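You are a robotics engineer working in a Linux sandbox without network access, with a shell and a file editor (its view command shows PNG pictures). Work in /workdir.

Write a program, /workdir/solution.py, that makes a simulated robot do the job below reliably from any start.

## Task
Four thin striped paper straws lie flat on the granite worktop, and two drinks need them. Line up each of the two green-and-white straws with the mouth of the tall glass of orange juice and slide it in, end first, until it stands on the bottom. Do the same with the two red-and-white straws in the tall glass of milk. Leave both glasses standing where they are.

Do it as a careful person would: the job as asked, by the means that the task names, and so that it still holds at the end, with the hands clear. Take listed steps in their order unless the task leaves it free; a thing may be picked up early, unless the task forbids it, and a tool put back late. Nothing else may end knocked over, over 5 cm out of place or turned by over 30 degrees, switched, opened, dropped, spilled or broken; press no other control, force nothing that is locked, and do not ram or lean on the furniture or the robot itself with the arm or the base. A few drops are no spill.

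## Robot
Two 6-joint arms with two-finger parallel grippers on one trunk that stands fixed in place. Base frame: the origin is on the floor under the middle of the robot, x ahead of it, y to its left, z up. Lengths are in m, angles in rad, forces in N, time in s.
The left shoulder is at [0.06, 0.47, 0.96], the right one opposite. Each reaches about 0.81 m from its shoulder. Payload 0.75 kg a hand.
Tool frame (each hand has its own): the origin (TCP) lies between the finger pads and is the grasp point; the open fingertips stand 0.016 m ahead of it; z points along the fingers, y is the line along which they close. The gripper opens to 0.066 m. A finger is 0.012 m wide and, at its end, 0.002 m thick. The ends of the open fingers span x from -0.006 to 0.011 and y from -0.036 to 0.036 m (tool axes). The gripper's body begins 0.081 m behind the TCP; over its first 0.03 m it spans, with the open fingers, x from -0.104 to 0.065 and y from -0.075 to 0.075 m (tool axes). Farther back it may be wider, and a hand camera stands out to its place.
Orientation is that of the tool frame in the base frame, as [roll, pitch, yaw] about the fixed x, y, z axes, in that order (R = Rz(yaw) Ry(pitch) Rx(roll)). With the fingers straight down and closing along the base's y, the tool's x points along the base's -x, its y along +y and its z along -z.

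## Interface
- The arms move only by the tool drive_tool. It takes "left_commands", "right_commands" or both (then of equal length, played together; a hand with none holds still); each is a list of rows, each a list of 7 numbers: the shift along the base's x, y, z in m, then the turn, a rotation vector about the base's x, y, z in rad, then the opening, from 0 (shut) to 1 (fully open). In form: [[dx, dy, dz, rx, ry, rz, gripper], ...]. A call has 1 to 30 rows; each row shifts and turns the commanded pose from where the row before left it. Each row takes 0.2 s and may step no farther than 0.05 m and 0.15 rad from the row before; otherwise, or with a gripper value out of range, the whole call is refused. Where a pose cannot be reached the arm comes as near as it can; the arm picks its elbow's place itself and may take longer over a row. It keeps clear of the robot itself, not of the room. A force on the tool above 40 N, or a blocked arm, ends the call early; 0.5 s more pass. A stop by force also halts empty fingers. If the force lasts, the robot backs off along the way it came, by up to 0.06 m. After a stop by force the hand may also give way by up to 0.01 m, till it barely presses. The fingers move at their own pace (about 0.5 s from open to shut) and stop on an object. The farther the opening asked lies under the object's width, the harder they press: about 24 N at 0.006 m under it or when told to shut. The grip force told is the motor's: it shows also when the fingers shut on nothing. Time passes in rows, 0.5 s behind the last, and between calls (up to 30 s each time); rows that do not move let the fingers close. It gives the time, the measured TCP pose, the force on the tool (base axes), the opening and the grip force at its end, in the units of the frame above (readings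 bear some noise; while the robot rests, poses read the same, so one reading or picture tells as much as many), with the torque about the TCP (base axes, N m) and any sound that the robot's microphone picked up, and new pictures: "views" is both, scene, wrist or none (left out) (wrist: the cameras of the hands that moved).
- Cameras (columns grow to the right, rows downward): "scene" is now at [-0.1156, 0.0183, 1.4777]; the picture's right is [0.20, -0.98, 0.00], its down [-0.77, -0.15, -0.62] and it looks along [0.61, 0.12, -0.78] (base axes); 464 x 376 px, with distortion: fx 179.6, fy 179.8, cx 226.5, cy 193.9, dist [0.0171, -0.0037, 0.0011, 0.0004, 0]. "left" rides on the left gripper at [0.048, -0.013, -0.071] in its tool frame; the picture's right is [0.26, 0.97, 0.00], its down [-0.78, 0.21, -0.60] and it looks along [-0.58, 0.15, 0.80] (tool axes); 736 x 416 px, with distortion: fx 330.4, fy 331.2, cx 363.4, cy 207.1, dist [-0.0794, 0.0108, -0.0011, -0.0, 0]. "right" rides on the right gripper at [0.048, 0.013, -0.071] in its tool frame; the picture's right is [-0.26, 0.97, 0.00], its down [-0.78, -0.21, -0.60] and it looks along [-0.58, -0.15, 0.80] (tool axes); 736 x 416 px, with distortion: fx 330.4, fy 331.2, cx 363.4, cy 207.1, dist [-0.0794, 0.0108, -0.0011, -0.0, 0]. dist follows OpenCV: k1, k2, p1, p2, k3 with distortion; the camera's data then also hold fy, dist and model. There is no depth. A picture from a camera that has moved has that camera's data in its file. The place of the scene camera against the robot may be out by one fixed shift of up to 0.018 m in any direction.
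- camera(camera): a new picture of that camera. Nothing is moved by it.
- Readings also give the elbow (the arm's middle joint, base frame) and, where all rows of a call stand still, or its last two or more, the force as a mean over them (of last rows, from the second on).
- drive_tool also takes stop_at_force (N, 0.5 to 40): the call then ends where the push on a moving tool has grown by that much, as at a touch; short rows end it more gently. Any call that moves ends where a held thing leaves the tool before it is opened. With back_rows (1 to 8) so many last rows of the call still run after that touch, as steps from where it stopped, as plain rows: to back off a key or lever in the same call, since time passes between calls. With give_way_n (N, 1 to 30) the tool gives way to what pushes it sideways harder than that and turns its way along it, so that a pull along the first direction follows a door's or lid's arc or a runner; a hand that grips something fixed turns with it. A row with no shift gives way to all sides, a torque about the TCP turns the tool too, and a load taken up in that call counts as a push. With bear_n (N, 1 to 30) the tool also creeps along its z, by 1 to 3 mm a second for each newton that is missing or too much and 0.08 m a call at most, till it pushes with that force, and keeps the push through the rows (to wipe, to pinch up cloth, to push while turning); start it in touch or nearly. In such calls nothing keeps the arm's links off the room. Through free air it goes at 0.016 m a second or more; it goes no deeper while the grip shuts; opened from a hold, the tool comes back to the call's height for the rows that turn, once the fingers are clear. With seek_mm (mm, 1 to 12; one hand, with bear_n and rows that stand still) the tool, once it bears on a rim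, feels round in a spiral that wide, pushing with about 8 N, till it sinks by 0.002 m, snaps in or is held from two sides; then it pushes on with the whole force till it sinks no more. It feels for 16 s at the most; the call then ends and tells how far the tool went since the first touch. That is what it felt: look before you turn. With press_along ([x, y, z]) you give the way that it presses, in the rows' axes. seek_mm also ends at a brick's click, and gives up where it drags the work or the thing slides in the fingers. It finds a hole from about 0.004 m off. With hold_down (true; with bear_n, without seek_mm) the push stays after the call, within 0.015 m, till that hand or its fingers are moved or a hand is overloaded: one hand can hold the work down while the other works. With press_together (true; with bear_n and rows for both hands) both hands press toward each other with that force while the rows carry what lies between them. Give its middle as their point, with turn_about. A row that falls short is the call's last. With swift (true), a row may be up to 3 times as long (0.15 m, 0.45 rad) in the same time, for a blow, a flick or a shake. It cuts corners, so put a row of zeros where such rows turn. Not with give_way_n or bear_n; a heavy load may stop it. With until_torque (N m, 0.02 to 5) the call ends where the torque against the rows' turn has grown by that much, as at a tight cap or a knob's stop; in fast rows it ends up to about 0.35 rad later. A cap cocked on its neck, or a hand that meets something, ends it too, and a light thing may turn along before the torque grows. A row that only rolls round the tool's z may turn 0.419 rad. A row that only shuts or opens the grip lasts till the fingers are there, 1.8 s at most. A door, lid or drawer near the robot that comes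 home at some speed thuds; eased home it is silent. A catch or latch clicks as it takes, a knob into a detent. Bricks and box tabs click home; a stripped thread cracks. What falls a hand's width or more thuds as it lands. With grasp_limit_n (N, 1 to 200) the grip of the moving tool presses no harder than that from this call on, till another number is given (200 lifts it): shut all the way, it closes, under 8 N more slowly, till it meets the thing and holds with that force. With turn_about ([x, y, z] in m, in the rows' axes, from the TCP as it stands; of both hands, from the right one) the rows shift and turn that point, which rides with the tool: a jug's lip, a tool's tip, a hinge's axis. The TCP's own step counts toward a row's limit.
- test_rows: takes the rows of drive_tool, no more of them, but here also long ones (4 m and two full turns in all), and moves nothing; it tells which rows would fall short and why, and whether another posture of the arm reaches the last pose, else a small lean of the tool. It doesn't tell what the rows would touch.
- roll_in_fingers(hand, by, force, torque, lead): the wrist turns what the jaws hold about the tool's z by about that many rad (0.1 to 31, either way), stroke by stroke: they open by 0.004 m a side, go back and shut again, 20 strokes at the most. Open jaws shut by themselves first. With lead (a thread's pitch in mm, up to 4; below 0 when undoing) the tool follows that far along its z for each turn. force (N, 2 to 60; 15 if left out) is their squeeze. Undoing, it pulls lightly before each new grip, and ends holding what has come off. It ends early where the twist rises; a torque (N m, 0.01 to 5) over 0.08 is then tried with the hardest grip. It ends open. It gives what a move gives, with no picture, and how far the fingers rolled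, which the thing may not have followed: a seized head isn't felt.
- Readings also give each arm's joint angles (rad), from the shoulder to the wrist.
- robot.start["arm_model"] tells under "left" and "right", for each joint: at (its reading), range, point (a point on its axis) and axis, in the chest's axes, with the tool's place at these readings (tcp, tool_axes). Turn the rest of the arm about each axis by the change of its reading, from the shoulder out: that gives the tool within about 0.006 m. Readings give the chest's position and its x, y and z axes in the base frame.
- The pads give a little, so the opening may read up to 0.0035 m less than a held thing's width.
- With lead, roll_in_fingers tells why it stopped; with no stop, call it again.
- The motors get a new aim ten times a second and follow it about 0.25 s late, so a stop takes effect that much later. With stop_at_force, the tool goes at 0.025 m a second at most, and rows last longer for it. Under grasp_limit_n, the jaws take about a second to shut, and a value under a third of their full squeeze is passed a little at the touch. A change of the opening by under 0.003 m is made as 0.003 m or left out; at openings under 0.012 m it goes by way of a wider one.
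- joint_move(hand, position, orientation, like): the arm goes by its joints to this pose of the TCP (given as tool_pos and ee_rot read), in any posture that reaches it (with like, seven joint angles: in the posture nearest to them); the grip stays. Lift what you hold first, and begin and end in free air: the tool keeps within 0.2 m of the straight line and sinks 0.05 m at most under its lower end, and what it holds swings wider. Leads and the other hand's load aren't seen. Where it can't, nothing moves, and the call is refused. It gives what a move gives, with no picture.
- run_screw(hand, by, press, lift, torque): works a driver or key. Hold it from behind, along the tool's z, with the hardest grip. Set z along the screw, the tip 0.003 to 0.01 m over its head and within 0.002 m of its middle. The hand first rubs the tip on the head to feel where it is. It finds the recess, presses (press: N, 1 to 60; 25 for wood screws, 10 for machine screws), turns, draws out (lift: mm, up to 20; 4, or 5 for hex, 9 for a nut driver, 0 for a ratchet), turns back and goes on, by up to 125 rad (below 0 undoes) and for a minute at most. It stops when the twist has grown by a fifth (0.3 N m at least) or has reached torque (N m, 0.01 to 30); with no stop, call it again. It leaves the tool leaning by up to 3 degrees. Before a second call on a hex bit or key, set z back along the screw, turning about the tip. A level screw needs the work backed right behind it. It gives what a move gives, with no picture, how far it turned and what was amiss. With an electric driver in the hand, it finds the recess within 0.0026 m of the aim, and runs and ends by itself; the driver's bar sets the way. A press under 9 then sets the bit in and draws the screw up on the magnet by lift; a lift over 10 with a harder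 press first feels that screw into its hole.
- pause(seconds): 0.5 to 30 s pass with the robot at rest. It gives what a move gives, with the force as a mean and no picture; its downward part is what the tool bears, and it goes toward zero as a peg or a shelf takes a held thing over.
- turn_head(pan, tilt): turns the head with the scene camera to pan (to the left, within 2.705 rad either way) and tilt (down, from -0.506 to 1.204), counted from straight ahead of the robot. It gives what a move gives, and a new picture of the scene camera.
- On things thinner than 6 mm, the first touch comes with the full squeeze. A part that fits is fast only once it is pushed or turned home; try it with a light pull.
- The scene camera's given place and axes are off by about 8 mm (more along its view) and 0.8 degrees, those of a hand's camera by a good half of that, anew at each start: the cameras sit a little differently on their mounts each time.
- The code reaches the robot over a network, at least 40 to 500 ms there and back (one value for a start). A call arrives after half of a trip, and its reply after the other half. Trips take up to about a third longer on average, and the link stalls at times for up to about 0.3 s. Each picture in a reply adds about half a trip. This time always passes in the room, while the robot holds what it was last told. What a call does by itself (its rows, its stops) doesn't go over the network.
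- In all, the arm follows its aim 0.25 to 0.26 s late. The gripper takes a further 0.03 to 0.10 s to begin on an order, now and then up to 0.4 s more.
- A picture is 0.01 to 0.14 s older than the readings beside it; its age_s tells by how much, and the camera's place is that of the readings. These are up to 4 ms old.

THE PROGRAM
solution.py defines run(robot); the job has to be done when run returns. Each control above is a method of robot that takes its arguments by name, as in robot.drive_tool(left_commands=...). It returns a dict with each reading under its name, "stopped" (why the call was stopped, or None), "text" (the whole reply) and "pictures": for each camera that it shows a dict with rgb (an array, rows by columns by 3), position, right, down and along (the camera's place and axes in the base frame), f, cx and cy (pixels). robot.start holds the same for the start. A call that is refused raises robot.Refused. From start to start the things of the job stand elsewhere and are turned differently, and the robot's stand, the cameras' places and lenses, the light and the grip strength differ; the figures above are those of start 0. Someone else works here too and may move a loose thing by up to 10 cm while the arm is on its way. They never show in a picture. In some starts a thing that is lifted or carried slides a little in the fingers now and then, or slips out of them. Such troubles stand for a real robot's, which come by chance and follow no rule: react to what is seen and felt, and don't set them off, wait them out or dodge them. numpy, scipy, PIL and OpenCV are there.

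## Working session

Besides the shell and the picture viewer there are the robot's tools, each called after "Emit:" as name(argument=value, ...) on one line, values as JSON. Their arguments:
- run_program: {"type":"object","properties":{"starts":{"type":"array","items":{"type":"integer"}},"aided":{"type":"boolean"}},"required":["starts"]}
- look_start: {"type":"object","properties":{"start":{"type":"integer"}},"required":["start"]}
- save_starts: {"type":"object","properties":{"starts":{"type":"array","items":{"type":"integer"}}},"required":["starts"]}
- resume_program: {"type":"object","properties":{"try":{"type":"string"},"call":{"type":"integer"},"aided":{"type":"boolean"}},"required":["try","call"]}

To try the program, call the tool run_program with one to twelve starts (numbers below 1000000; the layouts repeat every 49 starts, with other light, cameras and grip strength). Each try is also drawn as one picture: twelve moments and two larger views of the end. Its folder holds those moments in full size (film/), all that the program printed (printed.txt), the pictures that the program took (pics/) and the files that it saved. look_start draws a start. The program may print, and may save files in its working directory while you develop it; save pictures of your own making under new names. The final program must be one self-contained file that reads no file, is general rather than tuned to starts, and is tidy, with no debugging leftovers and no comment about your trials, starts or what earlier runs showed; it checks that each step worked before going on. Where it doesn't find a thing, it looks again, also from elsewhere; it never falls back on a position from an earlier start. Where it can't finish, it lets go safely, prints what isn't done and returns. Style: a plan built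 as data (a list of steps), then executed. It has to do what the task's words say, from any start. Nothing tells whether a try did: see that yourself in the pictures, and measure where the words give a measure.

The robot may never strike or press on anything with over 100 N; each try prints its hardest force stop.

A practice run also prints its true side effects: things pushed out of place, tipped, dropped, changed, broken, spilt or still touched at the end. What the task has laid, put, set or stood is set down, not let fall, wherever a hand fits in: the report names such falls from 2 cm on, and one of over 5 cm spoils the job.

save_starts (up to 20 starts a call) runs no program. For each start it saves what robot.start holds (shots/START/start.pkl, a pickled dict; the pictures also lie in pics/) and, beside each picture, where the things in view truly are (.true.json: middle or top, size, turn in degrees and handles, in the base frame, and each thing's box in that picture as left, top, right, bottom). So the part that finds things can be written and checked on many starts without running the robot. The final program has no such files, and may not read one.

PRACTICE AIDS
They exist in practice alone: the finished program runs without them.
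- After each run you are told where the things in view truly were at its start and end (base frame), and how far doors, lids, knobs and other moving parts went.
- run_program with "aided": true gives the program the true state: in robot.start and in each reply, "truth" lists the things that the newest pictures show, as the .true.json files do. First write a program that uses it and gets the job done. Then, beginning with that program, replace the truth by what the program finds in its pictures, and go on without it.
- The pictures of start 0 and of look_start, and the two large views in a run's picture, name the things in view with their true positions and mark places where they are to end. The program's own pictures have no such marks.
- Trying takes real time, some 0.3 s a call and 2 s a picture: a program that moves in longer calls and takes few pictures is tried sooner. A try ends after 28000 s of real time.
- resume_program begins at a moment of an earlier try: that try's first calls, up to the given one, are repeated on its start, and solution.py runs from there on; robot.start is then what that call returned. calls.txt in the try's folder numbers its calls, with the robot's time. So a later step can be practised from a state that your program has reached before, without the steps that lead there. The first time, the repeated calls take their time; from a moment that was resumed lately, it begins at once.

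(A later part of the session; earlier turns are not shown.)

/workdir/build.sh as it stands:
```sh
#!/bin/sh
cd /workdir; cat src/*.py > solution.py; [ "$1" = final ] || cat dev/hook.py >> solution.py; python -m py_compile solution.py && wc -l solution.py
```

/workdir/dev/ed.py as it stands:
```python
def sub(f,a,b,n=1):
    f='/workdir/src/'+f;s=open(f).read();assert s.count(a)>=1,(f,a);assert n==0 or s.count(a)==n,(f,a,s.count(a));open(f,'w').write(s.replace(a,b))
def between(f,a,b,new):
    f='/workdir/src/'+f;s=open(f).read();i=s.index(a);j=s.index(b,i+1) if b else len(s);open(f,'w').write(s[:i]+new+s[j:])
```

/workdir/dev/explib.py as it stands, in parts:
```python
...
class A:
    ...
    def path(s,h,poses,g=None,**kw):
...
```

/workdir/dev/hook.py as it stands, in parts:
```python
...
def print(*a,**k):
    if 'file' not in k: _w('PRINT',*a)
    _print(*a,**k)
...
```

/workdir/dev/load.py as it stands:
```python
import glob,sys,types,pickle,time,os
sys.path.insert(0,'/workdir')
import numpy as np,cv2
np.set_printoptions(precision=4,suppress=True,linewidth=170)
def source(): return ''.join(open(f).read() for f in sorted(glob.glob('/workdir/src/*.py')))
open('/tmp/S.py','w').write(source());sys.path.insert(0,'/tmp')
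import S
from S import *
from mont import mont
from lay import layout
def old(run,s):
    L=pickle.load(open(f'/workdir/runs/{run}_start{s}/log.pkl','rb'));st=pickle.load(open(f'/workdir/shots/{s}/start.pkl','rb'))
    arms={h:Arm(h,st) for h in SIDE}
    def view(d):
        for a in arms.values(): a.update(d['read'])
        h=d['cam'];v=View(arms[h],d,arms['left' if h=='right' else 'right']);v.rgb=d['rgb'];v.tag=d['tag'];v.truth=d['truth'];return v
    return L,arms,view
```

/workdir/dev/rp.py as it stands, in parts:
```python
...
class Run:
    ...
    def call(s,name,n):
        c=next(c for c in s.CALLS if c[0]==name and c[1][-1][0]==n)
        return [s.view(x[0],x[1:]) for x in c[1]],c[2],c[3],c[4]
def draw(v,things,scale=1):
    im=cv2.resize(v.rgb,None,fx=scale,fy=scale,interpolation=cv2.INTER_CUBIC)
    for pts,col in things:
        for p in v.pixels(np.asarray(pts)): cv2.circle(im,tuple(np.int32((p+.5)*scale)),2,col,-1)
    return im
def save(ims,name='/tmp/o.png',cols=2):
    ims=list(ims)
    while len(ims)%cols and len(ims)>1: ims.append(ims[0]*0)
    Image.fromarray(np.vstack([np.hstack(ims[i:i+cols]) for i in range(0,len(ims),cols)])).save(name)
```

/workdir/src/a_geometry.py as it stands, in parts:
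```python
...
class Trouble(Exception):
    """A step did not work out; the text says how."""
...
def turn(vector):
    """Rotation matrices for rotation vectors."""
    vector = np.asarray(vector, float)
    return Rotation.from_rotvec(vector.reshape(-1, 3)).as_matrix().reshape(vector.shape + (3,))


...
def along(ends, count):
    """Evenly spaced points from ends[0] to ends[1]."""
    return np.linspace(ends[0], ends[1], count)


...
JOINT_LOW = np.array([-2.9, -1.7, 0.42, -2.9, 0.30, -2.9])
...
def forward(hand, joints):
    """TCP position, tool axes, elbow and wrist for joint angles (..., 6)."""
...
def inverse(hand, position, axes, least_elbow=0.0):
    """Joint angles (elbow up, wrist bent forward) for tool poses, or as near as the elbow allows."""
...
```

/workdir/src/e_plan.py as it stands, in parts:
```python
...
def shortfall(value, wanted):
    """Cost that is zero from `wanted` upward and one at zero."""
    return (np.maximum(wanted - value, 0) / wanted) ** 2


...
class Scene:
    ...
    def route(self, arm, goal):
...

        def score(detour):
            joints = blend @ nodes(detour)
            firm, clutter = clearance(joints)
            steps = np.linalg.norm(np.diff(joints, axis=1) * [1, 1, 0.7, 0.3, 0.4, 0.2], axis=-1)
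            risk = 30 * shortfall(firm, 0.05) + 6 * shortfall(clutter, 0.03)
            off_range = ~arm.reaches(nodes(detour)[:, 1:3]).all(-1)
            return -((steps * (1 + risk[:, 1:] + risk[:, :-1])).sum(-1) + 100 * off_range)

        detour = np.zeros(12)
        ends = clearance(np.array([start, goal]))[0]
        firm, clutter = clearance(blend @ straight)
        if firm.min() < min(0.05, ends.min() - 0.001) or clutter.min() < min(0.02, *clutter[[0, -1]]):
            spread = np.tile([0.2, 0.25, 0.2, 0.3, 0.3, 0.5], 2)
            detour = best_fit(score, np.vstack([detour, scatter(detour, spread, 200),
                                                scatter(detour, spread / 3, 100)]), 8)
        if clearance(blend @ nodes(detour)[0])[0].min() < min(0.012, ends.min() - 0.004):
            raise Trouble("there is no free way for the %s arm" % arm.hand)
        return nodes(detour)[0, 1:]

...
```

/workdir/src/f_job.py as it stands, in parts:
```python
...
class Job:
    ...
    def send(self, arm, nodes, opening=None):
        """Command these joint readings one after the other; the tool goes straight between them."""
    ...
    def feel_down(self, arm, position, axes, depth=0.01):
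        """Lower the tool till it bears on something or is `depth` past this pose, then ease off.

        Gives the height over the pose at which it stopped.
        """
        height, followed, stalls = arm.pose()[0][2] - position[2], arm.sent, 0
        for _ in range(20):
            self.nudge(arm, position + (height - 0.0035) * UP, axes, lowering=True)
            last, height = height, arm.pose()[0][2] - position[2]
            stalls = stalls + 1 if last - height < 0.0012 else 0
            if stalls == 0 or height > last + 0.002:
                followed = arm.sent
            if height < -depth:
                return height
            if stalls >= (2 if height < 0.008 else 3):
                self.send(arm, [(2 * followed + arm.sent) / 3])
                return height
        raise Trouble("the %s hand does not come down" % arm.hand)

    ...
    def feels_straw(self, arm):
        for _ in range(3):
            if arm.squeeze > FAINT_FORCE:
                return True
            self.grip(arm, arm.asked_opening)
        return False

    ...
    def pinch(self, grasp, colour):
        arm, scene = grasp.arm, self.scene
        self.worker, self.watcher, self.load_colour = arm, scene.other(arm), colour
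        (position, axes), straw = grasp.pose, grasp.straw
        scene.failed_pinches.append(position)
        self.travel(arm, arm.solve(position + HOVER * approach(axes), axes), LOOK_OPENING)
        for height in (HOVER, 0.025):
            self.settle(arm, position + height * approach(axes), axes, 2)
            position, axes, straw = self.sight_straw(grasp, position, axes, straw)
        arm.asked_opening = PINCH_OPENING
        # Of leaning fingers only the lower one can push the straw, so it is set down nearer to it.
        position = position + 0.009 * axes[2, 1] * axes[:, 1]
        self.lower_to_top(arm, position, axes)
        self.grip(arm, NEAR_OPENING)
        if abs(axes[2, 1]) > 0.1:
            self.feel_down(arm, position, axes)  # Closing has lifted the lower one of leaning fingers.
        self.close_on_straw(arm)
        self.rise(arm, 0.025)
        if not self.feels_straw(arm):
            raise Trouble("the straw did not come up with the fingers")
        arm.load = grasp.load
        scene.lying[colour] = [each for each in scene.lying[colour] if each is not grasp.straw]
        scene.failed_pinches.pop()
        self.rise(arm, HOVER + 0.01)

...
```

```bash
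cd /workdir; sed -n 425,451p runs/029_start7/dev.txt | grep -v -e TRUE -e miss | cut -c1-200; echo -----; sed -n 415,446p runs/029_start8/dev.txt | grep -v -e TRUE -e miss | cut -c1-200; echo ----; sed -n 40,44p runs/029_start31/dev.txt | cut -c1-600;  sed -n 83,100p runs/029_start31/dev.txt | grep -v -e TRUE -e miss | cut -c1-200
```

```text
 252.7 FEEL_DOWN []
 253.5    #184 r p [ 0.6203 -0.3124  0.9185] lag [-4.1  0.8 -7.9] [  3  -4  32   1 -12   0] F -6 op 26.0/26.1/0.0  q [ 0.29  0.81  0.78 -0.06  1.43 -1.12]
 254.4    #185 r p [ 0.6205 -0.3127  0.9182] lag [-0.9  1.7  4. ] [ 2 -4 -7  3 10 -2] F 17 op 26.0/26.1/0.3  q [ 0.29  0.81  0.78 -0.06  1.43 -1.12]
 255.2    #186 r p [ 0.6212 -0.3128  0.9183] lag [-2.1  0.9  7.6] [  1  -8 -11   4  22  -6] F 21 op 26.0/27.0/2.9  q [ 0.29  0.81  0.79 -0.06  1.42 -1.12]
 256.0    #187 r p [ 0.6213 -0.3126  0.9184] lag [-2.8  0.7 -2.7] [ 2  6 -3  2 15 -3] F -0 op 26.0/26.4/1.5  q [ 0.29  0.82  0.77 -0.06  1.44 -1.12]
 256.0   touch at 0.0022347965850724183
 257.0    #188 r p [ 0.6229 -0.3127  0.9179] lag [-1.2  0.6 -3.2] [ 2  6 -1 -1  5 -3] F 7 op 13.0/13.5/0.0  q [ 0.29  0.82  0.77 -0.06  1.43 -1.12]
 257.0 FEEL_DOWN []
 257.7    #189 r p [ 0.6231 -0.3129  0.9174] lag [-0.6 -0.3 -0.2] [ 1  2 -4 -4  7 -6] F 18 op 13.0/13.8/1.6  q [ 0.29  0.81  0.8  -0.06  1.41 -1.12]
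 258.5    #190 r p [ 0.6229 -0.3129  0.9174] lag [-0.1 -1.2  3.3] [ 0 -5 -1 -6  4 -7] F 19 op 13.0/13.5/0.8  q [ 0.29  0.81  0.8  -0.06  1.4  -1.11]
 259.3    #191 r p [ 0.6226 -0.3128  0.9176] lag [-1.2 -0.  -1.2] [  1  -9  21  -1 -14  -3] F -1 op 13.0/13.2/0.0  q [ 0.29  0.8   0.8  -0.06  1.4  -1.12]
 259.3   touch at 0.001356490068983529
 259.3 CLOSE_ON_STRAW []
 261.0    #192 r p [ 0.6221 -0.3127  0.9172] lag [-1.7  0.1 -1.6] [ 1 -4 12 -1 -4 -3] F 3 op 5.6/4.8/0.1  q [ 0.29  0.81  0.79 -0.06  1.41 -1.12]
 261.8    #193 r p [ 0.6228 -0.3129  0.9179] lag [-1.  -0.1 -0.9] [ 2 -1  5 -5  0 -3] F -1 op 13.0/12.6/0.1  q [ 0.29  0.81  0.79 -0.06  1.42 -1.12]
 262.8    #194 r p [ 0.6222 -0.3128  0.9171] lag [-1.6 -0.  -1.7] [ 2  4 -2 -3  9 -4] F -0 op 5.0/5.1/0.5  q [ 0.29  0.82  0.78 -0.06  1.43 -1.12]
 263.7    #195 r p [ 0.6232 -0.3131  0.9176] lag [-0.6 -0.3 -1.2] [ 2  1  2 -5  1 -3] F 3 op 13.0/12.9/0.0  q [ 0.29  0.81  0.78 -0.07  1.42 -1.12]
 264.5    #196 r p [ 0.6228 -0.3135  0.9174] lag [-1.  -0.7 -1.4] [ 0  1  3 -3  3 -3] F 6 op 5.0/5.7/0.4  q [ 0.29  0.81  0.78 -0.06  1.42 -1.12]
 265.4    #197 r p [ 0.6249 -0.3139  0.9176] lag [ 1.1 -1.1 -1.2] [ 0  1  3 -6 -7 -5] F 8 op 13.0/12.0/0.1  q [ 0.29  0.81  0.78 -0.07  1.41 -1.12]
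 266.4    #198 r p [ 0.6236 -0.3136  0.917 ] lag [-0.2 -0.8 -1.8] [ 0  3  0 -3  1  0] F -0 op 5.0/4.5/0.7  q [ 0.29  0.82  0.78 -0.06  1.42 -1.11]
 267.4    #199 r p [ 0.6242 -0.3139  0.9178] lag [ 0.4 -1.1 -1. ] [ 0  3 -3 -6  2  0] F 0 op 13.0/12.9/0.1  q [ 0.29  0.82  0.78 -0.07  1.42 -1.11]
-----
 271.3    sight [[-0.3, 1.0, 0.0], [0.6, 1.2, 0.0]] shift [-0.2  1.   0. ]
 272.7    #181 r p [ 0.6377 -0.1972  0.9399] lag [-3.3 -3.2 -9.2] [-2  9  5 -6 17  2] F -3 op 36.0/35.5/0.0  q [ 0.34  0.82  0.77  0.34  1.16 -1.63]
 272.7    #182 PIC right ties 7 off [-0.4 -0.5 -0.4] [-0.11 -0.12  0.1 ]
 272.7    sight [[0.2, 0.1, 0.0], [-0.0, 0.1, 0.0]] shift [0.2 0.1 0. ]
 274.1    #183 r p [ 0.6467 -0.1939  0.9298] lag [-3.8 -2.  -8.9] [ 0  4 14 -5  9  0] F -3 op 26.0/25.6/0.1  q [ 0.34  0.87  0.72  0.34  1.16 -1.63]
 274.1 FEEL_DOWN []
 275.0    #184 r p [ 0.6508 -0.1924  0.9268] lag [-3.2  0.  -8.4] [ 2  1 21 -2 -3 -1] F -4 op 26.0/25.6/0.0  q [ 0.34  0.9   0.67  0.34  1.18 -1.62]
 276.1    #185 r p [ 0.6518 -0.1935  0.9233] lag [-1.8  1.  -8.3] [ 2 11  3  2  2  1] F 9 op 26.0/25.8/0.1  q [ 0.34  0.91  0.65  0.35  1.18 -1.62]
 276.9    #186 r p [ 0.6519 -0.1936  0.9232] lag [-0.4  1.8 -4.9] [  1  18 -19   5  13   7] F 14 op 26.0/25.8/0.7  q [ 0.34  0.91  0.66  0.35  1.18 -1.62]
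 277.8    #187 r p [ 0.6514 -0.1938  0.9232] lag [ 0.7  2.4 -1.5] [  1  14 -21   7  10   8] F 12 op 26.0/25.1/0.2  q [ 0.34  0.9   0.68  0.34  1.16 -1.62]
 278.6    #188 r p [ 0.6514 -0.1937  0.9234] lag [-1.3  1.3 -6. ] [ 2  5  9  3 -5  1] F 0 op 26.0/25.1/0.1  q [ 0.34  0.9   0.67  0.34  1.17 -1.62]
 278.6   touch at 0.00692889727176893
 279.6    #189 r p [ 0.6507 -0.1947  0.9223] lag [-2.   0.3 -7.1] [ 2  7  7 -1  2  2] F -1 op 13.0/13.1/0.2  q [ 0.34  0.9   0.67  0.34  1.17 -1.62]
 279.6 FEEL_DOWN []
 280.6    #190 r p [ 0.651  -0.1947  0.9212] lag [-1.2  0.1 -4.1] [ 2  5  1 -4  3  4] F 13 op 13.0/13.1/0.1  q [ 0.34  0.9   0.68  0.34  1.17 -1.62]
 281.6    #191 r p [ 0.6509 -0.1948  0.9212] lag [-0.7 -0.2 -0.5] [ 0 -3  7 -1 -2  3] F 5 op 13.0/12.8/0.0  q [ 0.34  0.9   0.69  0.35  1.16 -1.63]
 282.4    #192 r p [ 0.6507 -0.1948  0.9213] lag [-1.7  0.1 -5.5] [ 0  2 12  2 -4  0] F 2 op 13.0/12.8/0.0  q [ 0.34  0.9   0.68  0.35  1.16 -1.62]
 282.4   touch at 0.005015815677808733
 282.4 CLOSE_ON_STRAW []
 283.3    #193 r p [ 0.6508 -0.1952  0.9209] lag [-1.7 -0.3 -5.9] [ 1  8  1 -3  7  3] F -3 op 5.6/5.8/0.4  q [ 0.34  0.91  0.67  0.34  1.17 -1.62]
----
  52.7 WITHDRAW []
  52.7 PARK []
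  52.7 PARK []
  62.6    #28 r p [ 0.2355 -0.4981  1.1945] lag [ 5.3 -0.9 -2.3] [ 0 17 -3  1 -6 -7] F 8 op 66.0/66.1/0.0  q [-0.2  -0.5   1.58  0.05  2.04 -0.23]
  62.6    grasp ('left', np.float64(0.0), array([0.4816, 0.2977, 0.916 ]), array([-0., -0., -1.]), [[0.022, -0.0, 0.013], [-0.175, -0.0, 0.013]])
  81.8 PICK_UP ['green']
  81.8 WITHDRAW []
  81.8 PARK []
  81.8 ANCHOR []
  85.7    #49 l p [0.234  0.5021 1.1954] lag [ 6.1 -0.2 -3.6] [-10  19   1   2  -7   2] F 8 op 66.0/65.5/0.0  q [ 0.18 -0.5   1.57 -0.01  2.04  0.24]
  85.7 PARK []
  85.7    grasp ('left', np.float64(0.32), array([0.5424, 0.1598, 0.9155]), array([ 0.0701, -0.1589, -0.9848]), [[0.0217, 0.0, 0.0165], [-0.1723, 0.0, -0.0177]])
  85.7 PINCH ['green']
  90.1    #50 l p [0.5423 0.1645 0.9673] lag [-0.1  4.7 -8.1] [7 9 9 1 6 9] F -4 op 36.0/35.7/0.1  q [-0.53  0.76  0.72 -0.1   1.55 -2.52]
  91.1    #51 l p [0.5436 0.1582 0.9737] lag [  1.7   2.8 -27.2] [ 6 46  1  0  6  8] F -7 op 36.0/35.7/0.1  q [-0.54  0.76  0.7  -0.1   1.54 -2.53]
  91.1    #52 PIC left ties 6 off [-0.2 -0.   0.5] [0.07 0.04 0.1 ]
  91.1    sight [[-0.3, 1.8, 0.0], [2.4, 3.0, 0.0]] shift [0. 2. 0.]
  92.2    #53 l p [0.5424 0.1589 0.9383] lag [  0.3   0.7 -29.2] [  0  61 -19   4  17  -4] F 2 op 36.0/35.7/0.0  q [-0.54  0.75  0.83 -0.1   1.43 -2.51]
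  93.0    #54 l p [0.5421 0.1609 0.9403] lag [  0.2  -0.3 -29.2] [ -2  63 -23   4  20  -6] F 2 op 36.0/35.7/0.1  q [-0.54  0.74  0.85 -0.1   1.42 -2.5 ]
  93.0    #55 PIC left ties 4 off [-0.2 -0.2  0.5] [0.1  0.08 0.03]
```

```bash
cd /workdir/dev; cat > t37.py <<'EOF'
from rp import *
R=Run(sys.argv[1]);ims=[]
for n in map(int,sys.argv[2:]):
    views,a,k,r=R.call('sight',n);v=views[0]
    tr=[t for t in R.EV[n][2].get('truth',[]) if t['name']=='paper straw']
    print(n,a[1].round(4).tolist(),r.round(4).tolist(),[(t['centre'],t.get('turn')) for t in tr])
    ims.append(draw(v,[(along(a[1],12),(255,0,255)),(along(r,12),(0,255,255))]))
save(ims)
EOF
grep "sight" ../runs/029_start31/dev.txt | head; python t37.py 029_start31 31 34 50 53 2>&1 | tail -8
```

```text
  66.6    sight [[-0.9, 4.7, 0.0], [-1.5, 4.4, 0.0]] shift [-1.4  4.5  0. ]
  68.8    sight [[-2.0, 3.6, 0.0], [-0.9, 4.0, 0.0]] shift [-1.  4.  0.]
  91.1    sight [[-0.3, 1.8, 0.0], [2.4, 3.0, 0.0]] shift [0. 2. 0.]
  93.0    sight [[-0.1, -0.4, 0.0], [-0.1, -0.4, 0.0]] shift [-0.1 -0.4  0. ]
 156.8    sight [[-0.1, -0.2, 0.0], [0.2, -0.6, 0.0]] shift [-0.1 -0.2  0. ]
 158.2    sight [[-0.3, -0.0, 0.0], [0.1, -0.5, 0.0]] shift [-0.2 -0.1  0. ]
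 256.4    sight [[-1.0, 0.1, 0.0], [-0.9, 0.3, 0.0]] shift [-0.9  0.3  0. ]
 257.5    sight [[-0.1, -0.1, 0.0], [0.5, 0.6, 0.0]] shift [0.4 0.5 0. ]
 316.3    sight [[0.5, 0.1, 0.0], [0.6, -0.5, 0.0]] shift [0.5 0.1 0. ]
 317.6    sight [[0.4, -0.3, 0.0], [0.3, 0.2, 0.0]] shift [ 0.4 -0.2  0. ]
34 [[0.5512, 0.1423, 0.903], [0.4712, 0.3223, 0.903]] [[0.5493, 0.1458, 0.903], [0.4703, 0.3263, 0.903]] [([0.511, 0.231, 0.903], None), ([0.515, 0.057, 0.903], None), ([0.46, -0.119, 0.903], None), ([0.596, -0.235, 0.903], None)]
Traceback (most recent call last):
  File "/workdir/dev/t37.py", line 4, in <module>
    views,a,k,r=R.call('sight',n);v=views[0]
                ~~~~~~^^^^^^^^^^^
  File "/workdir/dev/rp.py", line 31, in call
    c=next(c for c in s.CALLS if c[0]==name and c[1][-1][0]==n)
StopIteration
```

```bash
cd /workdir/dev; cat > t38.py <<'EOF'
from rp import *
R=Run(sys.argv[1]);n=int(sys.argv[2])
name,kw,rep=R.EV[n];print(rep['text'][:1500])
h='left' if 'left_commands' in kw else 'right'
s=[c for c in R.CALLS if c[0]=='send' and c[2][0]==h and c[2][1]<n][-1][4][0]
p,A,_,_=forward(h,s)
for i,r in enumerate(kw[h+'_commands']):
    p=p+r[:3];A=turn(r[3:6])@A;print(i+1,p.round(3),inverse(h,p,A).round(2))
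EOF
python t38.py 029_start7 209
```

```text
t: 278.8
left_tool_pos: [0.231, 0.5021, 1.1972]
left_ee_rot: [3.133, 0.026, 3.14]
left_contact_force: [-1.2, -1.0, -1.3]
left_wrist_torque: [0.04, 0.04, 0.03]
left_opening: 0.066
left_grasp_force: 0.0
left_joint angles: [-0.18, -0.506, 0.0, 1.571, -0.005, 2.053, -0.185]
left_elbow: [-0.032, 0.453, 1.2508]
right_tool_pos: [0.6441, -0.4299, 1.0997]
right_ee_rot: [-2.623, -0.698, -1.726]
right_contact_force: [-31.6, -10.7, -12.6]
right_wrist_torque: [-0.13, -0.27, 0.25]
right_opening: 0.0045
right_grasp_force: 2.0
right_joint angles: [0.318, 0.724, 0.0, 0.552, -0.808, 1.587, -1.422]
right_elbow: [0.2911, -0.3939, 1.1451]
right joints allow a turn about the tool's z of: [4.363, -1.571]
chest position: [0.0, -0.0001, 0.96]
chest axes: [[1.0, 0.0, 0.0], [0.0, 1.0, 0.0], [0.0, 0.0, 1.0]]
head pan, tilt: [0.093, 0.771]
stops so far: 1, the hardest at 40 N
stopped in row 9 (right hand): the force on the tool passed its limit at 40 N (the readings are from after the stop); the commanded pose is now the measured one
1 [ 0.629 -0.338  1.007] [ 0.3   0.85  0.43 -0.21  1.7  -1.23]
2 [ 0.633 -0.357  1.024] [ 0.3   0.82  0.46 -0.32  1.68 -1.27]
3 [ 0.637 -0.375  1.043] [ 0.31  0.79  0.48 -0.43  1.66 -1.3 ]
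4 [ 0.639 -0.393  1.064] [ 0.31  0.75  0.5  -0.54  1.63 -1.33]
5 [ 0.64  -0.411  1.086] [ 0.31  0.72  0.53 -0.65  1.61 -1.36]
6 [ 0.64  -0.427  1.111] [ 0.31  0.69  0.55 -0.76  1.59 -1.4 ]
7 [ 0.638 -0.442  1.137] [ 0.32  0.66  0.57 -0.87  1.57 -1.43]
8 [ 0.648 -0.423  1.152] [ 0.34  0.65  0.57 -0.89  1.49 -1.5 ]
9 [ 0.656 -0.404  1.168] [ 0.37  0.64  0.57 -0.91  1.42 -1.56]
10 [ 0.663 -0.384  1.185] [ 0.4   0.63  0.57 -0.92  1.34 -1.63]
11 [ 0.667 -0.362  1.202] [ 0.43  0.62  0.57 -0.94  1.27 -1.7 ]
12 [ 0.67  -0.34   1.221] [ 0.46  0.6   0.57 -0.96  1.19 -1.77]
13 [ 0.671 -0.317  1.239] [ 0.49  0.59  0.56 -0.98  1.12 -1.83]
14 [ 0.669 -0.293  1.258] [ 0.51  0.58  0.56 -1.    1.05 -1.9 ]
15 [ 0.666 -0.27   1.278] [ 0.54  0.57  0.56 -1.02  0.97 -1.97]
16 [ 0.66  -0.245  1.297] [ 0.57  0.56  0.56 -1.04  0.9  -2.04]
17 [ 0.651 -0.221  1.316] [ 0.6   0.55  0.56 -1.06  0.82 -2.11]
18 [ 0.641 -0.197  1.336] [ 0.63  0.53  0.56 -1.07  0.75 -2.17]
19 [ 0.642 -0.169  1.317] [ 0.65  0.55  0.6  -1.08  0.69 -2.19]
20 [ 0.641 -0.14   1.298] [ 0.67  0.56  0.64 -1.08  0.63 -2.2 ]
21 [ 0.638 -0.111  1.277] [ 0.7   0.58  0.68 -1.08  0.57 -2.22]
22 [ 0.633 -0.084  1.256] [ 0.72  0.59  0.72 -1.08  0.51 -2.23]
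```

View /workdir/runs/029_start7/film.png

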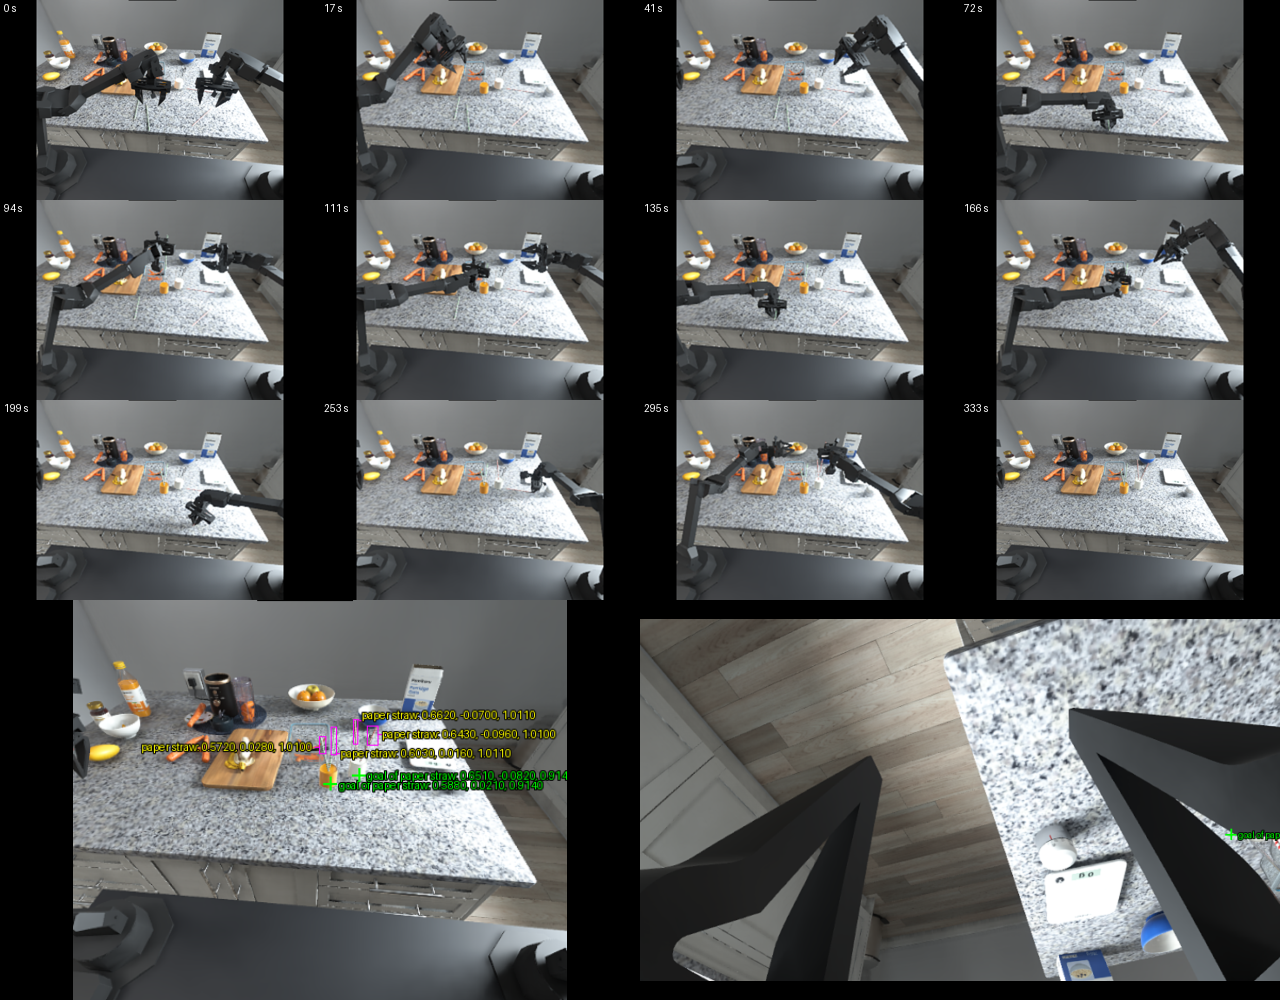

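```bash
cd /workdir; cat > /tmp/e3.py <<'EOF'
import sys; sys.path.insert(0,'/workdir/dev')
from ed import *
sub('f_job.py','self.send(arm, [(2 * followed + arm.sent) / 3])','self.send(arm, [followed])')
sub('f_job.py','''        if not self.feels_straw(arm):
            raise Trouble("the straw did not come up with the fingers")''','''        if not self.feels_straw(arm):
            self.feel_down(arm, position, axes)  # It may hang on faintly, and is not to fall.
            raise Trouble("the straw did not come up with the fingers")''')
sub('e_plan.py','''            risk = 30 * shortfall(firm, 0.05) + 6 * shortfall(clutter, 0.03)
''','''            risk = 30 * shortfall(firm, 0.05) + 6 * shortfall(clutter, 0.03) + 3 * stretch(joints)
''')
sub('e_plan.py','''        def score(detour):
            joints = blend''','''        def stretch(joints):
            """With the elbow nearly straight, friction in the joints reads as a great force."""
            return shortfall(joints[..., 2] - JOINT_LOW[2], 0.4)

        def score(detour):
            joints = blend''')
sub('e_plan.py','''        if firm.min() < min(0.05, ends.min() - 0.001) or clutter.min() < min(0.02, *clutter[[0, -1]]):
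''','''        if (firm.min() < min(0.05, ends.min() - 0.001) or clutter.min() < min(0.02, *clutter[[0, -1]])
                or stretch(straight[1:3]).max() > 0.1):
''')
EOF
python /tmp/e3.py; ./build.sh
```

```text
1595 solution.py
```

Emit:
run_program(starts=[11,12,13,14,15,16,17,18,19,20], aided=true)

```text
start 11: the program ran to its end; ended at 354 s after 247 calls; force stops 0; side effects: none; picture: runs/030_start11/film.png
truly, at the start (base frame, m): paper straw middle [0.471, 0.262, 0.903], turned -89.0 degrees; glass top [0.577, 0.122, 0.914], turned -121.0 degrees; paper straw middle [0.415, 0.145, 0.903], turned -76.0 degrees; paper straw middle [0.417, -0.062, 0.903], turned 109.0 degrees; glass top [0.627, -0.125, 0.914], turned 179.0 degrees; paper straw middle [0.585, -0.227, 0.903], turned -22.0 degrees; tall glass middle [0.577, 0.122, 0.975], turned -121.0 degrees; tall glass middle [0.627, -0.125, 0.975], turned 179.0 degrees; top island storage unit drawer middle [0.502, -0.17, 0.78], slid to 0.0 (shut 0.0, open 0.475)
truly, at the end (base frame, m): paper straw middle [0.575, 0.137, 1.009], turned -118.0 degrees; glass top [0.577, 0.122, 0.914], turned -121.0 degrees; paper straw middle [0.587, 0.109, 1.011], turned 129.0 degrees; paper straw middle [0.642, -0.12, 1.011], turned -175.0 degrees; glass top [0.627, -0.125, 0.914], turned 179.0 degrees; paper straw middle [0.616, -0.115, 1.01], turned -72.0 degrees
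truly, parts that move: top island storage unit drawer slides from 0 (shut) to 475 (open) mm: 0 at the start, 0 to 0 on the way, 0 at the end; dial turns from 0 (shut) to 355 (open) degrees: 0 at the start, 0 to 0 on the way, 0 at the end; kitchen scale tare button slides from 0 (shut) to 2 (open) mm: -0 at the start, -0 to -0 on the way, -0 at the end; peeler swivel turns from -30 (shut) to 30 (open) degrees: 18.7 at the start, 18.7 to 18.7 on the way, 18.7 at the end; second island storage unit drawer slides from 0 (shut) to 475 (open) mm: 0 at the start, 0 to 0 on the way, 0 at the end; third island storage unit drawer slides from 0 (shut) to 475 (open) mm: 0 at the start, 0 to 0 on the way, 0 at the end

start 12: the program ran to its end; ended at 370 s after 259 calls; force stops 0; side effects: none; picture: runs/030_start12/film.png
truly, at the start (base frame, m): paper straw middle [0.619, 0.166, 0.903], turned -162.0 degrees; paper straw middle [0.386, 0.122, 0.903], turned 110.0 degrees; paper straw middle [0.42, -0.05, 0.903], turned -174.0 degrees; glass top [0.495, 0.029, 0.914], turned 176.0 degrees; paper straw middle [0.45, -0.181, 0.903], turned 25.0 degrees; tall glass middle [0.495, 0.029, 0.975], turned 176.0 degrees; top island storage unit drawer middle [0.552, -0.12, 0.78], slid to 0.0 (shut 0.0, open 0.475); tall glass middle [0.666, 0.078, 0.975], turned 156.0 degrees
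truly, at the end (base frame, m): glass top [0.666, 0.078, 0.914], turned 156.0 degrees; paper straw middle [0.68, 0.069, 1.011], turned -31.0 degrees; paper straw middle [0.48, 0.034, 1.01], turned 131.0 degrees; glass top [0.495, 0.029, 0.914], turned 176.0 degrees; paper straw middle [0.508, 0.039, 1.011], turned -158.0 degrees
truly, parts that move: top island storage unit drawer slides from 0 (shut) to 475 (open) mm: 0 at the start, 0 to 0 on the way, 0 at the end; dial turns from 0 (shut) to 355 (open) degrees: 0 at the start, 0 to 0 on the way, 0 at the end; kitchen scale tare button slides from 0 (shut) to 2 (open) mm: -0 at the start, -0 to -0 on the way, -0 at the end; right island crockery cupboard door turns from 0 (shut) to 108 (open) degrees: 0 at the start, 0 to 0 on the way, 0 at the end; peeler swivel turns from -30 (shut) to 30 (open) degrees: 18.7 at the start, 18.7 to 18.7 on the way, 18.7 at the end; second island storage unit drawer slides from 0 (shut) to 475 (open) mm: 0 at the start, 0 to 0 on the way, 0 at the end

start 13: the program ran to its end; ended at 365 s after 279 calls; force stops 0; side effects: straws straw4 broken; picture: runs/030_start13/film.png
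truly, at the start (base frame, m): paper straw middle [0.5, 0.25, 0.903], turned -90.0 degrees; glass top [0.556, 0.076, 0.914], turned -18.0 degrees; paper straw middle [0.383, 0.287, 0.903], turned -130.0 degrees; paper straw middle [0.373, -0.053, 0.903], turned -73.0 degrees; glass top [0.598, -0.079, 0.914], turned 0.0 degrees; paper straw middle [0.57, -0.183, 0.903], turned 17.0 degrees; tall glass middle [0.556, 0.076, 0.975], turned -18.0 degrees; tall glass middle [0.598, -0.079, 0.975], turned 0.0 degrees; top island storage unit drawer middle [0.502, -0.12, 0.78], slid to 0.0 (shut 0.0, open 0.475); top island utensil unit drawer middle [0.502, 0.98, 0.78], slid to 0.0 (shut 0.0, open 0.475)
truly, at the end (base frame, m): paper straw middle [0.542, 0.068, 1.01], turned -121.0 degrees; glass top [0.556, 0.076, 0.914], turned -18.0 degrees; paper straw middle [0.571, 0.07, 1.01], turned -10.0 degrees; paper straw middle [0.607, -0.065, 1.011], turned 53.0 degrees; glass top [0.598, -0.079, 0.914], turned 0.0 degrees; paper straw middle [0.602, -0.092, 1.009], turned 129.0 degrees
truly, parts that move: top island storage unit drawer slides from 0 (shut) to 475 (open) mm: 0 at the start, 0 to 0 on the way, 0 at the end; top island utensil unit drawer slides from 0 (shut) to 475 (open) mm: 0 at the start, 0 to 0 on the way, 0 at the end; dial turns from 0 (shut) to 355 (open) degrees: 0 at the start, 0 to 0 on the way, 0 at the end; kitchen scale tare button slides from 0 (shut) to 2 (open) mm: -0 at the start, -0 to -0 on the way, -0 at the end; right island crockery cupboard door turns from 0 (shut) to 108 (open) degrees: 0 at the start, 0 to 0 on the way, 0 at the end; peeler swivel turns from -30 (shut) to 30 (open) degrees: 18.7 at the start, 18.7 to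 18.7 on the way, 18.7 at the end; second island storage unit drawer slides from 0 (shut) to 475 (open) mm: 0 at the start, 0 to 0 on the way, 0 at the end; third island storage unit drawer slides from 0 (shut) to 475 (open) mm: 0 at the start, 0 to 0 on the way, 0 at the end

start 14: the program ran to its end; ended at 341 s after 244 calls; force stops 0; side effects: none; picture: runs/030_start14/film.png
truly, at the start (base frame, m): paper straw middle [0.369, 0.269, 0.903], turned 81.0 degrees; glass top [0.514, 0.152, 0.914], turned -109.0 degrees; paper straw middle [0.343, 0.105, 0.903], turned -9.0 degrees; paper straw middle [0.363, -0.033, 0.903], turned -26.0 degrees; glass top [0.571, -0.007, 0.914], turned 76.0 degrees; paper straw middle [0.463, -0.251, 0.903], turned -85.0 degrees; tall glass middle [0.514, 0.152, 0.975], turned -109.0 degrees; tall glass middle [0.571, -0.007, 0.975], turned 76.0 degrees; top island storage unit drawer middle [0.502, -0.12, 0.78], slid to 0.0 (shut 0.0, open 0.475); dial middle [0.61, -0.33, 0.948], turned to 0.0 degrees (shut 0.0, open 355.0); kitchen timer middle [0.61, -0.33, 0.917], turned -80.0 degrees
truly, at the end (base frame, m): paper straw middle [0.528, 0.143, 1.011], turned 158.0 degrees; glass top [0.514, 0.152, 0.914], turned -109.0 degrees; paper straw middle [0.503, 0.142, 1.01], turned 59.0 degrees; paper straw middle [0.587, -0.012, 1.011], turned 174.0 degrees; glass top [0.571, -0.007, 0.914], turned 76.0 degrees; paper straw middle [0.554, -0.011, 1.01], turned 50.0 degrees
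truly, parts that move: top island storage unit drawer slides from 0 (shut) to 475 (open) mm: 0 at the start, 0 to 0 on the way, 0 at the end; dial turns from 0 (shut) to 355 (open) degrees: 0 at the start, 0 to 0 on the way, 0 at the end; kitchen scale tare button slides from 0 (shut) to 2 (open) mm: -0 at the start, -0 to -0 on the way, -0 at the end; second island storage unit drawer slides from 0 (shut) to 475 (open) mm: 0 at the start, 0 to 0 on the way, 0 at the end; right island crockery cupboard door turns from 0 (shut) to 108 (open) degrees: 0 at the start, 0 to 0 on the way, 0 at the end; peeler swivel turns from -30 (shut) to 30 (open) degrees: 18.7 at the start, 18.7 to 18.7 on the way, 18.7 at the end; third island storage unit drawer slides from 0 (shut) to 475 (open) mm: 0 at the start, 0 to 0 on the way, 0 at the end

start 15: the program ran to its end; ended at 455 s after 295 calls; force stops 0; side effects: straws straw7 broken; picture: runs/030_start15/film.png
truly, at the start (base frame, m): paper straw middle [0.566, 0.113, 0.903], turned -8.0 degrees; glass top [0.485, -0.009, 0.914], turned 16.0 degrees; paper straw middle [0.347, 0.211, 0.903], turned -88.0 degrees; paper straw middle [0.344, -0.083, 0.903], turned 152.0 degrees; glass top [0.664, -0.133, 0.914], turned 168.0 degrees; paper straw middle [0.556, -0.251, 0.903], turned 7.0 degrees; tall glass middle [0.485, -0.009, 0.975], turned 16.0 degrees; top island storage unit drawer middle [0.502, -0.17, 0.78], slid to 0.0 (shut 0.0, open 0.475); tall glass middle [0.664, -0.133, 0.975], turned 168.0 degrees; dial middle [0.61, -0.38, 0.948], turned to 0.0 degrees (shut 0.0, open 355.0); kitchen timer middle [0.61, -0.38, 0.917], turned -80.0 degrees; top island utensil unit drawer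 middle [0.502, 0.93, 0.78], slid to 0.0 (shut 0.0, open 0.475); mango middle [0.679, 0.952, 0.926], turned -21.0 degrees; carrot middle [0.769, 0.666, 0.914], turned 164.0 degrees
truly, at the end (base frame, m): paper straw middle [0.473, -0.018, 1.01], turned 63.0 degrees; glass top [0.485, -0.009, 0.914], turned 16.0 degrees; paper straw middle [0.5, -0.016, 1.011], turned -11.0 degrees; paper straw middle [0.671, -0.117, 1.011], turned 52.0 degrees; glass top [0.664, -0.133, 0.914], turned 168.0 degrees; paper straw middle [0.657, -0.141, 1.008], turned 23.0 degrees
truly, parts that move: top island storage unit drawer slides from 0 (shut) to 475 (open) mm: 0 at the start, 0 to 0 on the way, 0 at the end; dial turns from 0 (shut) to 355 (open) degrees: 0 at the start, 0 to 0 on the way, 0 at the end; top island utensil unit drawer slides from 0 (shut) to 475 (open) mm: 0 at the start, 0 to 0 on the way, 0 at the end; kitchen scale tare button slides from 0 (shut) to 2 (open) mm: -0 at the start, -0 to -0 on the way, -0 at the end; right island crockery cupboard door turns from 0 (shut) to 108 (open) degrees: 0 at the start, 0 to 0 on the way, 0 at the end; second island storage unit drawer slides from 0 (shut) to 475 (open) mm: 0 at the start, 0 to 0 on the way, 0 at the end; peeler swivel turns from -30 (shut) to 30 (open) degrees: 18.7 at the start, 18.7 to 18.7 on the way, 18.7 at the end; third island storage unit drawer slides from 0 (shut) to 475 (open) mm: 0 at the start, 0 to 0 on the way, 0 at the end

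start 16: the program ran to its end; ended at 360 s after 262 calls; force stops 0; side effects: straws straw7 broken; picture: runs/030_start16/film.png
truly, at the start (base frame, m): paper straw middle [0.431, 0.321, 0.903], turned -70.0 degrees; glass top [0.574, 0.208, 0.914], turned 53.0 degrees; paper straw middle [0.328, 0.253, 0.903], turned -90.0 degrees; paper straw middle [0.348, -0.186, 0.903], turned 175.0 degrees; glass top [0.625, -0.025, 0.914], turned -139.0 degrees; paper straw middle [0.429, -0.263, 0.903], turned -3.0 degrees; tall glass middle [0.574, 0.208, 0.975], turned 53.0 degrees; tall glass middle [0.625, -0.025, 0.975], turned -139.0 degrees; top island storage unit drawer middle [0.502, -0.12, 0.78], slid to 0.0 (shut 0.0, open 0.475); dial middle [0.61, -0.33, 0.948], turned to 0.0 degrees (shut 0.0, open 355.0); kitchen timer middle [0.61, -0.33, 0.917], turned -80.0 degrees
truly, at the end (base frame, m): paper straw middle [0.558, 0.208, 1.01], turned -153.0 degrees; glass top [0.574, 0.208, 0.914], turned 53.0 degrees; paper straw middle [0.585, 0.194, 1.011], turned -36.0 degrees; paper straw middle [0.61, -0.032, 1.01], turned 178.0 degrees; glass top [0.625, -0.025, 0.914], turned -139.0 degrees; paper straw middle [0.633, -0.01, 1.011], turned 54.0 degrees
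truly, parts that move: top island storage unit drawer slides from 0 (shut) to 475 (open) mm: 0 at the start, 0 to 0 on the way, 0 at the end; dial turns from 0 (shut) to 355 (open) degrees: 0 at the start, 0 to 0 on the way, 0 at the end; kitchen scale tare button slides from 0 (shut) to 2 (open) mm: -0 at the start, -0 to -0 on the way, -0 at the end; right island crockery cupboard door turns from 0 (shut) to 108 (open) degrees: 0 at the start, 0 to 0 on the way, 0 at the end; second island storage unit drawer slides from 0 (shut) to 475 (open) mm: 0 at the start, 0 to 0 on the way, 0 at the end; peeler swivel turns from -30 (shut) to 30 (open) degrees: 18.7 at the start, 18.7 to 18.7 on the way, 18.7 at the end

start 17: the program ran to its end; ended at 584 s after 427 calls; force stops 0; side effects: none; picture: runs/030_start17/film.png
truly, at the start (base frame, m): paper straw middle [0.469, 0.192, 0.903], turned -92.0 degrees; glass top [0.562, 0.135, 0.914], turned 65.0 degrees; paper straw middle [0.417, 0.289, 0.903], turned -103.0 degrees; paper straw middle [0.381, 0.001, 0.903], turned 100.0 degrees; glass top [0.474, -0.077, 0.914], turned 43.0 degrees; paper straw middle [0.51, -0.307, 0.903], turned -82.0 degrees; tall glass middle [0.474, -0.077, 0.975], turned 43.0 degrees; tall glass middle [0.562, 0.135, 0.975], turned 65.0 degrees; top island storage unit drawer middle [0.502, -0.12, 0.78], slid to 0.0 (shut 0.0, open 0.475); dial middle [0.61, -0.33, 0.948], turned to 0.0 degrees (shut 0.0, open 355.0); kitchen timer middle [0.61, -0.33, 0.917], turned -80.0 degrees
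truly, at the end (base frame, m): paper straw middle [0.564, 0.122, 1.009], turned -66.0 degrees; glass top [0.562, 0.135, 0.914], turned 65.0 degrees; paper straw middle [0.577, 0.142, 1.011], turned 29.0 degrees; paper straw middle [0.48, -0.088, 1.008], turned -27.0 degrees; glass top [0.474, -0.077, 0.914], turned 43.0 degrees; paper straw middle [0.481, -0.062, 1.011], turned -115.0 degrees
truly, parts that move: top island storage unit drawer slides from 0 (shut) to 475 (open) mm: 0 at the start, 0 to 0 on the way, 0 at the end; dial turns from 0 (shut) to 355 (open) degrees: 0 at the start, 0 to 0 on the way, 0 at the end; kitchen scale tare button slides from 0 (shut) to 2 (open) mm: -0 at the start, -0 to -0 on the way, -0 at the end; peeler swivel turns from -30 (shut) to 30 (open) degrees: 18.7 at the start, 18.7 to 18.7 on the way, 18.7 at the end; second island storage unit drawer slides from 0 (shut) to 475 (open) mm: 0 at the start, 0 to 0 on the way, 0 at the end; third island storage unit drawer slides from 0 (shut) to 475 (open) mm: 0 at the start, 0 to 0 on the way, 0 at the end
stand green straw 2 in the juice: the fingers missed the straw
stand red straw 1 in the milk: the straw did not come up with the fingers

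start 18: the program ran to its end; ended at 412 s after 241 calls; force stops 0; side effects: none; picture: runs/030_start18/film.png
truly, at the start (base frame, m): paper straw middle [0.524, 0.205, 0.903], turned -61.0 degrees; glass top [0.421, 0.019, 0.914], turned -91.0 degrees; paper straw middle [0.396, 0.308, 0.903], turned -107.0 degrees; paper straw middle [0.339, -0.129, 0.903], turned -96.0 degrees; glass top [0.524, -0.025, 0.914], turned 115.0 degrees; paper straw middle [0.385, -0.142, 0.903], turned -86.0 degrees; tall glass middle [0.421, 0.019, 0.975], turned -91.0 degrees; tall glass middle [0.524, -0.025, 0.975], turned 115.0 degrees; top island storage unit drawer middle [0.502, -0.12, 0.78], slid to 0.0 (shut 0.0, open 0.475); dial middle [0.61, -0.33, 0.948], turned to 0.0 degrees (shut 0.0, open 355.0); top island utensil unit drawer middle [0.503, 0.98, 0.78], slid to 0.0 (shut 0.0, open 0.475); kitchen timer middle [0.61, -0.33, 0.917], turned -80.0 degrees
truly, at the end (base frame, m): paper straw middle [0.406, 0.026, 1.01], turned -71.0 degrees; glass top [0.421, 0.019, 0.914], turned -91.0 degrees; paper straw middle [0.438, 0.017, 1.011], turned -10.0 degrees; paper straw middle [0.52, -0.041, 1.01], turned -63.0 degrees; glass top [0.524, -0.025, 0.914], turned 115.0 degrees; paper straw middle [0.533, -0.011, 1.011], turned 63.0 degrees
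truly, parts that move: top island storage unit drawer slides from 0 (shut) to 475 (open) mm: 0 at the start, 0 to 0 on the way, 0 at the end; dial turns from 0 (shut) to 355 (open) degrees: 0 at the start, 0 to 0 on the way, 0 at the end; top island utensil unit drawer slides from 0 (shut) to 475 (open) mm: 0 at the start, 0 to 0 on the way, 0 at the end; kitchen scale tare button slides from 0 (shut) to 2 (open) mm: -0 at the start, -0 to -0 on the way, -0 at the end; second island storage unit drawer slides from 0 (shut) to 475 (open) mm: 0 at the start, 0 to 0 on the way, 0 at the end; third island storage unit drawer slides from 0 (shut) to 475 (open) mm: 0 at the start, 0 to 0 on the way, 0 at the end; peeler swivel turns from -30 (shut) to 30 (open) degrees: 18.7 at the start, 18.7 to 18.7 on the way, 18.7 at the end

start 19: the program ran to its end; ended at 423 s after 260 calls; force stops 0; side effects: none; picture: runs/030_start19/film.png
truly, at the start (base frame, m): paper straw middle [0.486, 0.193, 0.903], turned -125.0 degrees; glass top [0.61, 0.153, 0.914], turned 42.0 degrees; paper straw middle [0.319, 0.178, 0.903], turned -114.0 degrees; paper straw middle [0.337, -0.109, 0.903], turned 165.0 degrees; glass top [0.585, -0.08, 0.914], turned -155.0 degrees; paper straw middle [0.449, -0.23, 0.903], turned -9.0 degrees; tall glass middle [0.585, -0.08, 0.975], turned -155.0 degrees; tall glass middle [0.61, 0.153, 0.975], turned 42.0 degrees; top island storage unit drawer middle [0.502, -0.12, 0.78], slid to 0.0 (shut 0.0, open 0.475); dial middle [0.61, -0.33, 0.948], turned to 0.0 degrees (shut 0.0, open 355.0); kitchen timer middle [0.61, -0.33, 0.917], turned -80.0 degrees
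truly, at the end (base frame, m): paper straw middle [0.626, 0.155, 1.011], turned 15.0 degrees; glass top [0.61, 0.153, 0.914], turned 42.0 degrees; paper straw middle [0.602, 0.139, 1.01], turned -82.0 degrees; paper straw middle [0.591, -0.064, 1.011], turned -123.0 degrees; glass top [0.585, -0.08, 0.914], turned -155.0 degrees; paper straw middle [0.571, -0.09, 1.01], turned -179.0 degrees
truly, parts that move: top island storage unit drawer slides from 0 (shut) to 475 (open) mm: 0 at the start, 0 to 0 on the way, 0 at the end; dial turns from 0 (shut) to 355 (open) degrees: 0 at the start, 0 to 0 on the way, 0 at the end; kitchen scale tare button slides from 0 (shut) to 2 (open) mm: -0 at the start, -0 to -0 on the way, -0 at the end; peeler swivel turns from -30 (shut) to 30 (open) degrees: 18.7 at the start, 18.7 to 18.7 on the way, 18.7 at the end; second island storage unit drawer slides from 0 (shut) to 475 (open) mm: 0 at the start, 0 to 0 on the way, 0 at the end; right island crockery cupboard door turns from 0 (shut) to 108 (open) degrees: 0 at the start, 0 to 0 on the way, 0 at the end; third island storage unit drawer slides from 0 (shut) to 475 (open) mm: 0 at the start, 0 to 0 on the way, 0 at the end

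start 20: the program ran to its end; ended at 395 s after 236 calls; force stops 0; side effects: none; picture: runs/030_start20/film.png
truly, at the start (base frame, m): paper straw middle [0.512, 0.17, 0.903], turned -91.0 degrees; glass top [0.665, 0.114, 0.914], turned -63.0 degrees; paper straw middle [0.436, 0.122, 0.903], turned -69.0 degrees; paper straw middle [0.385, -0.204, 0.903], turned -69.0 degrees; glass top [0.486, -0.069, 0.914], turned 90.0 degrees; paper straw middle [0.539, -0.283, 0.903], turned 62.0 degrees; tall glass middle [0.486, -0.069, 0.975], turned 90.0 degrees; top island storage unit drawer middle [0.552, -0.12, 0.78], slid to 0.0 (shut 0.0, open 0.475)
truly, at the end (base frame, m): paper straw middle [0.682, 0.111, 1.011], turned 180.0 degrees; glass top [0.665, 0.114, 0.914], turned -63.0 degrees; paper straw middle [0.491, -0.054, 1.011], turned 72.0 degrees; glass top [0.486, -0.069, 0.914], turned 90.0 degrees; paper straw middle [0.49, -0.083, 1.009], turned -37.0 degrees
truly, parts that move: top island storage unit drawer slides from 0 (shut) to 475 (open) mm: 0 at the start, 0 to 0 on the way, 0 at the end; dial turns from 0 (shut) to 355 (open) degrees: 0 at the start, 0 to 0 on the way, 0 at the end; kitchen scale tare button slides from 0 (shut) to 2 (open) mm: -0 at the start, -0 to -0 on the way, -0 at the end; peeler swivel turns from -30 (shut) to 30 (open) degrees: 18.7 at the start, 18.7 to 18.7 on the way, 18.7 at the end; right island crockery cupboard door turns from 0 (shut) to 108 (open) degrees: 0 at the start, 0 to 0 on the way, 0 at the end; second island storage unit drawer slides from 0 (shut) to 475 (open) mm: 0 at the start, 0 to 0 on the way, 0 at the end; third island storage unit drawer slides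 from 0 (shut) to 475 (open) mm: 0 at the start, 0 to 0 on the way, 0 at the end
```

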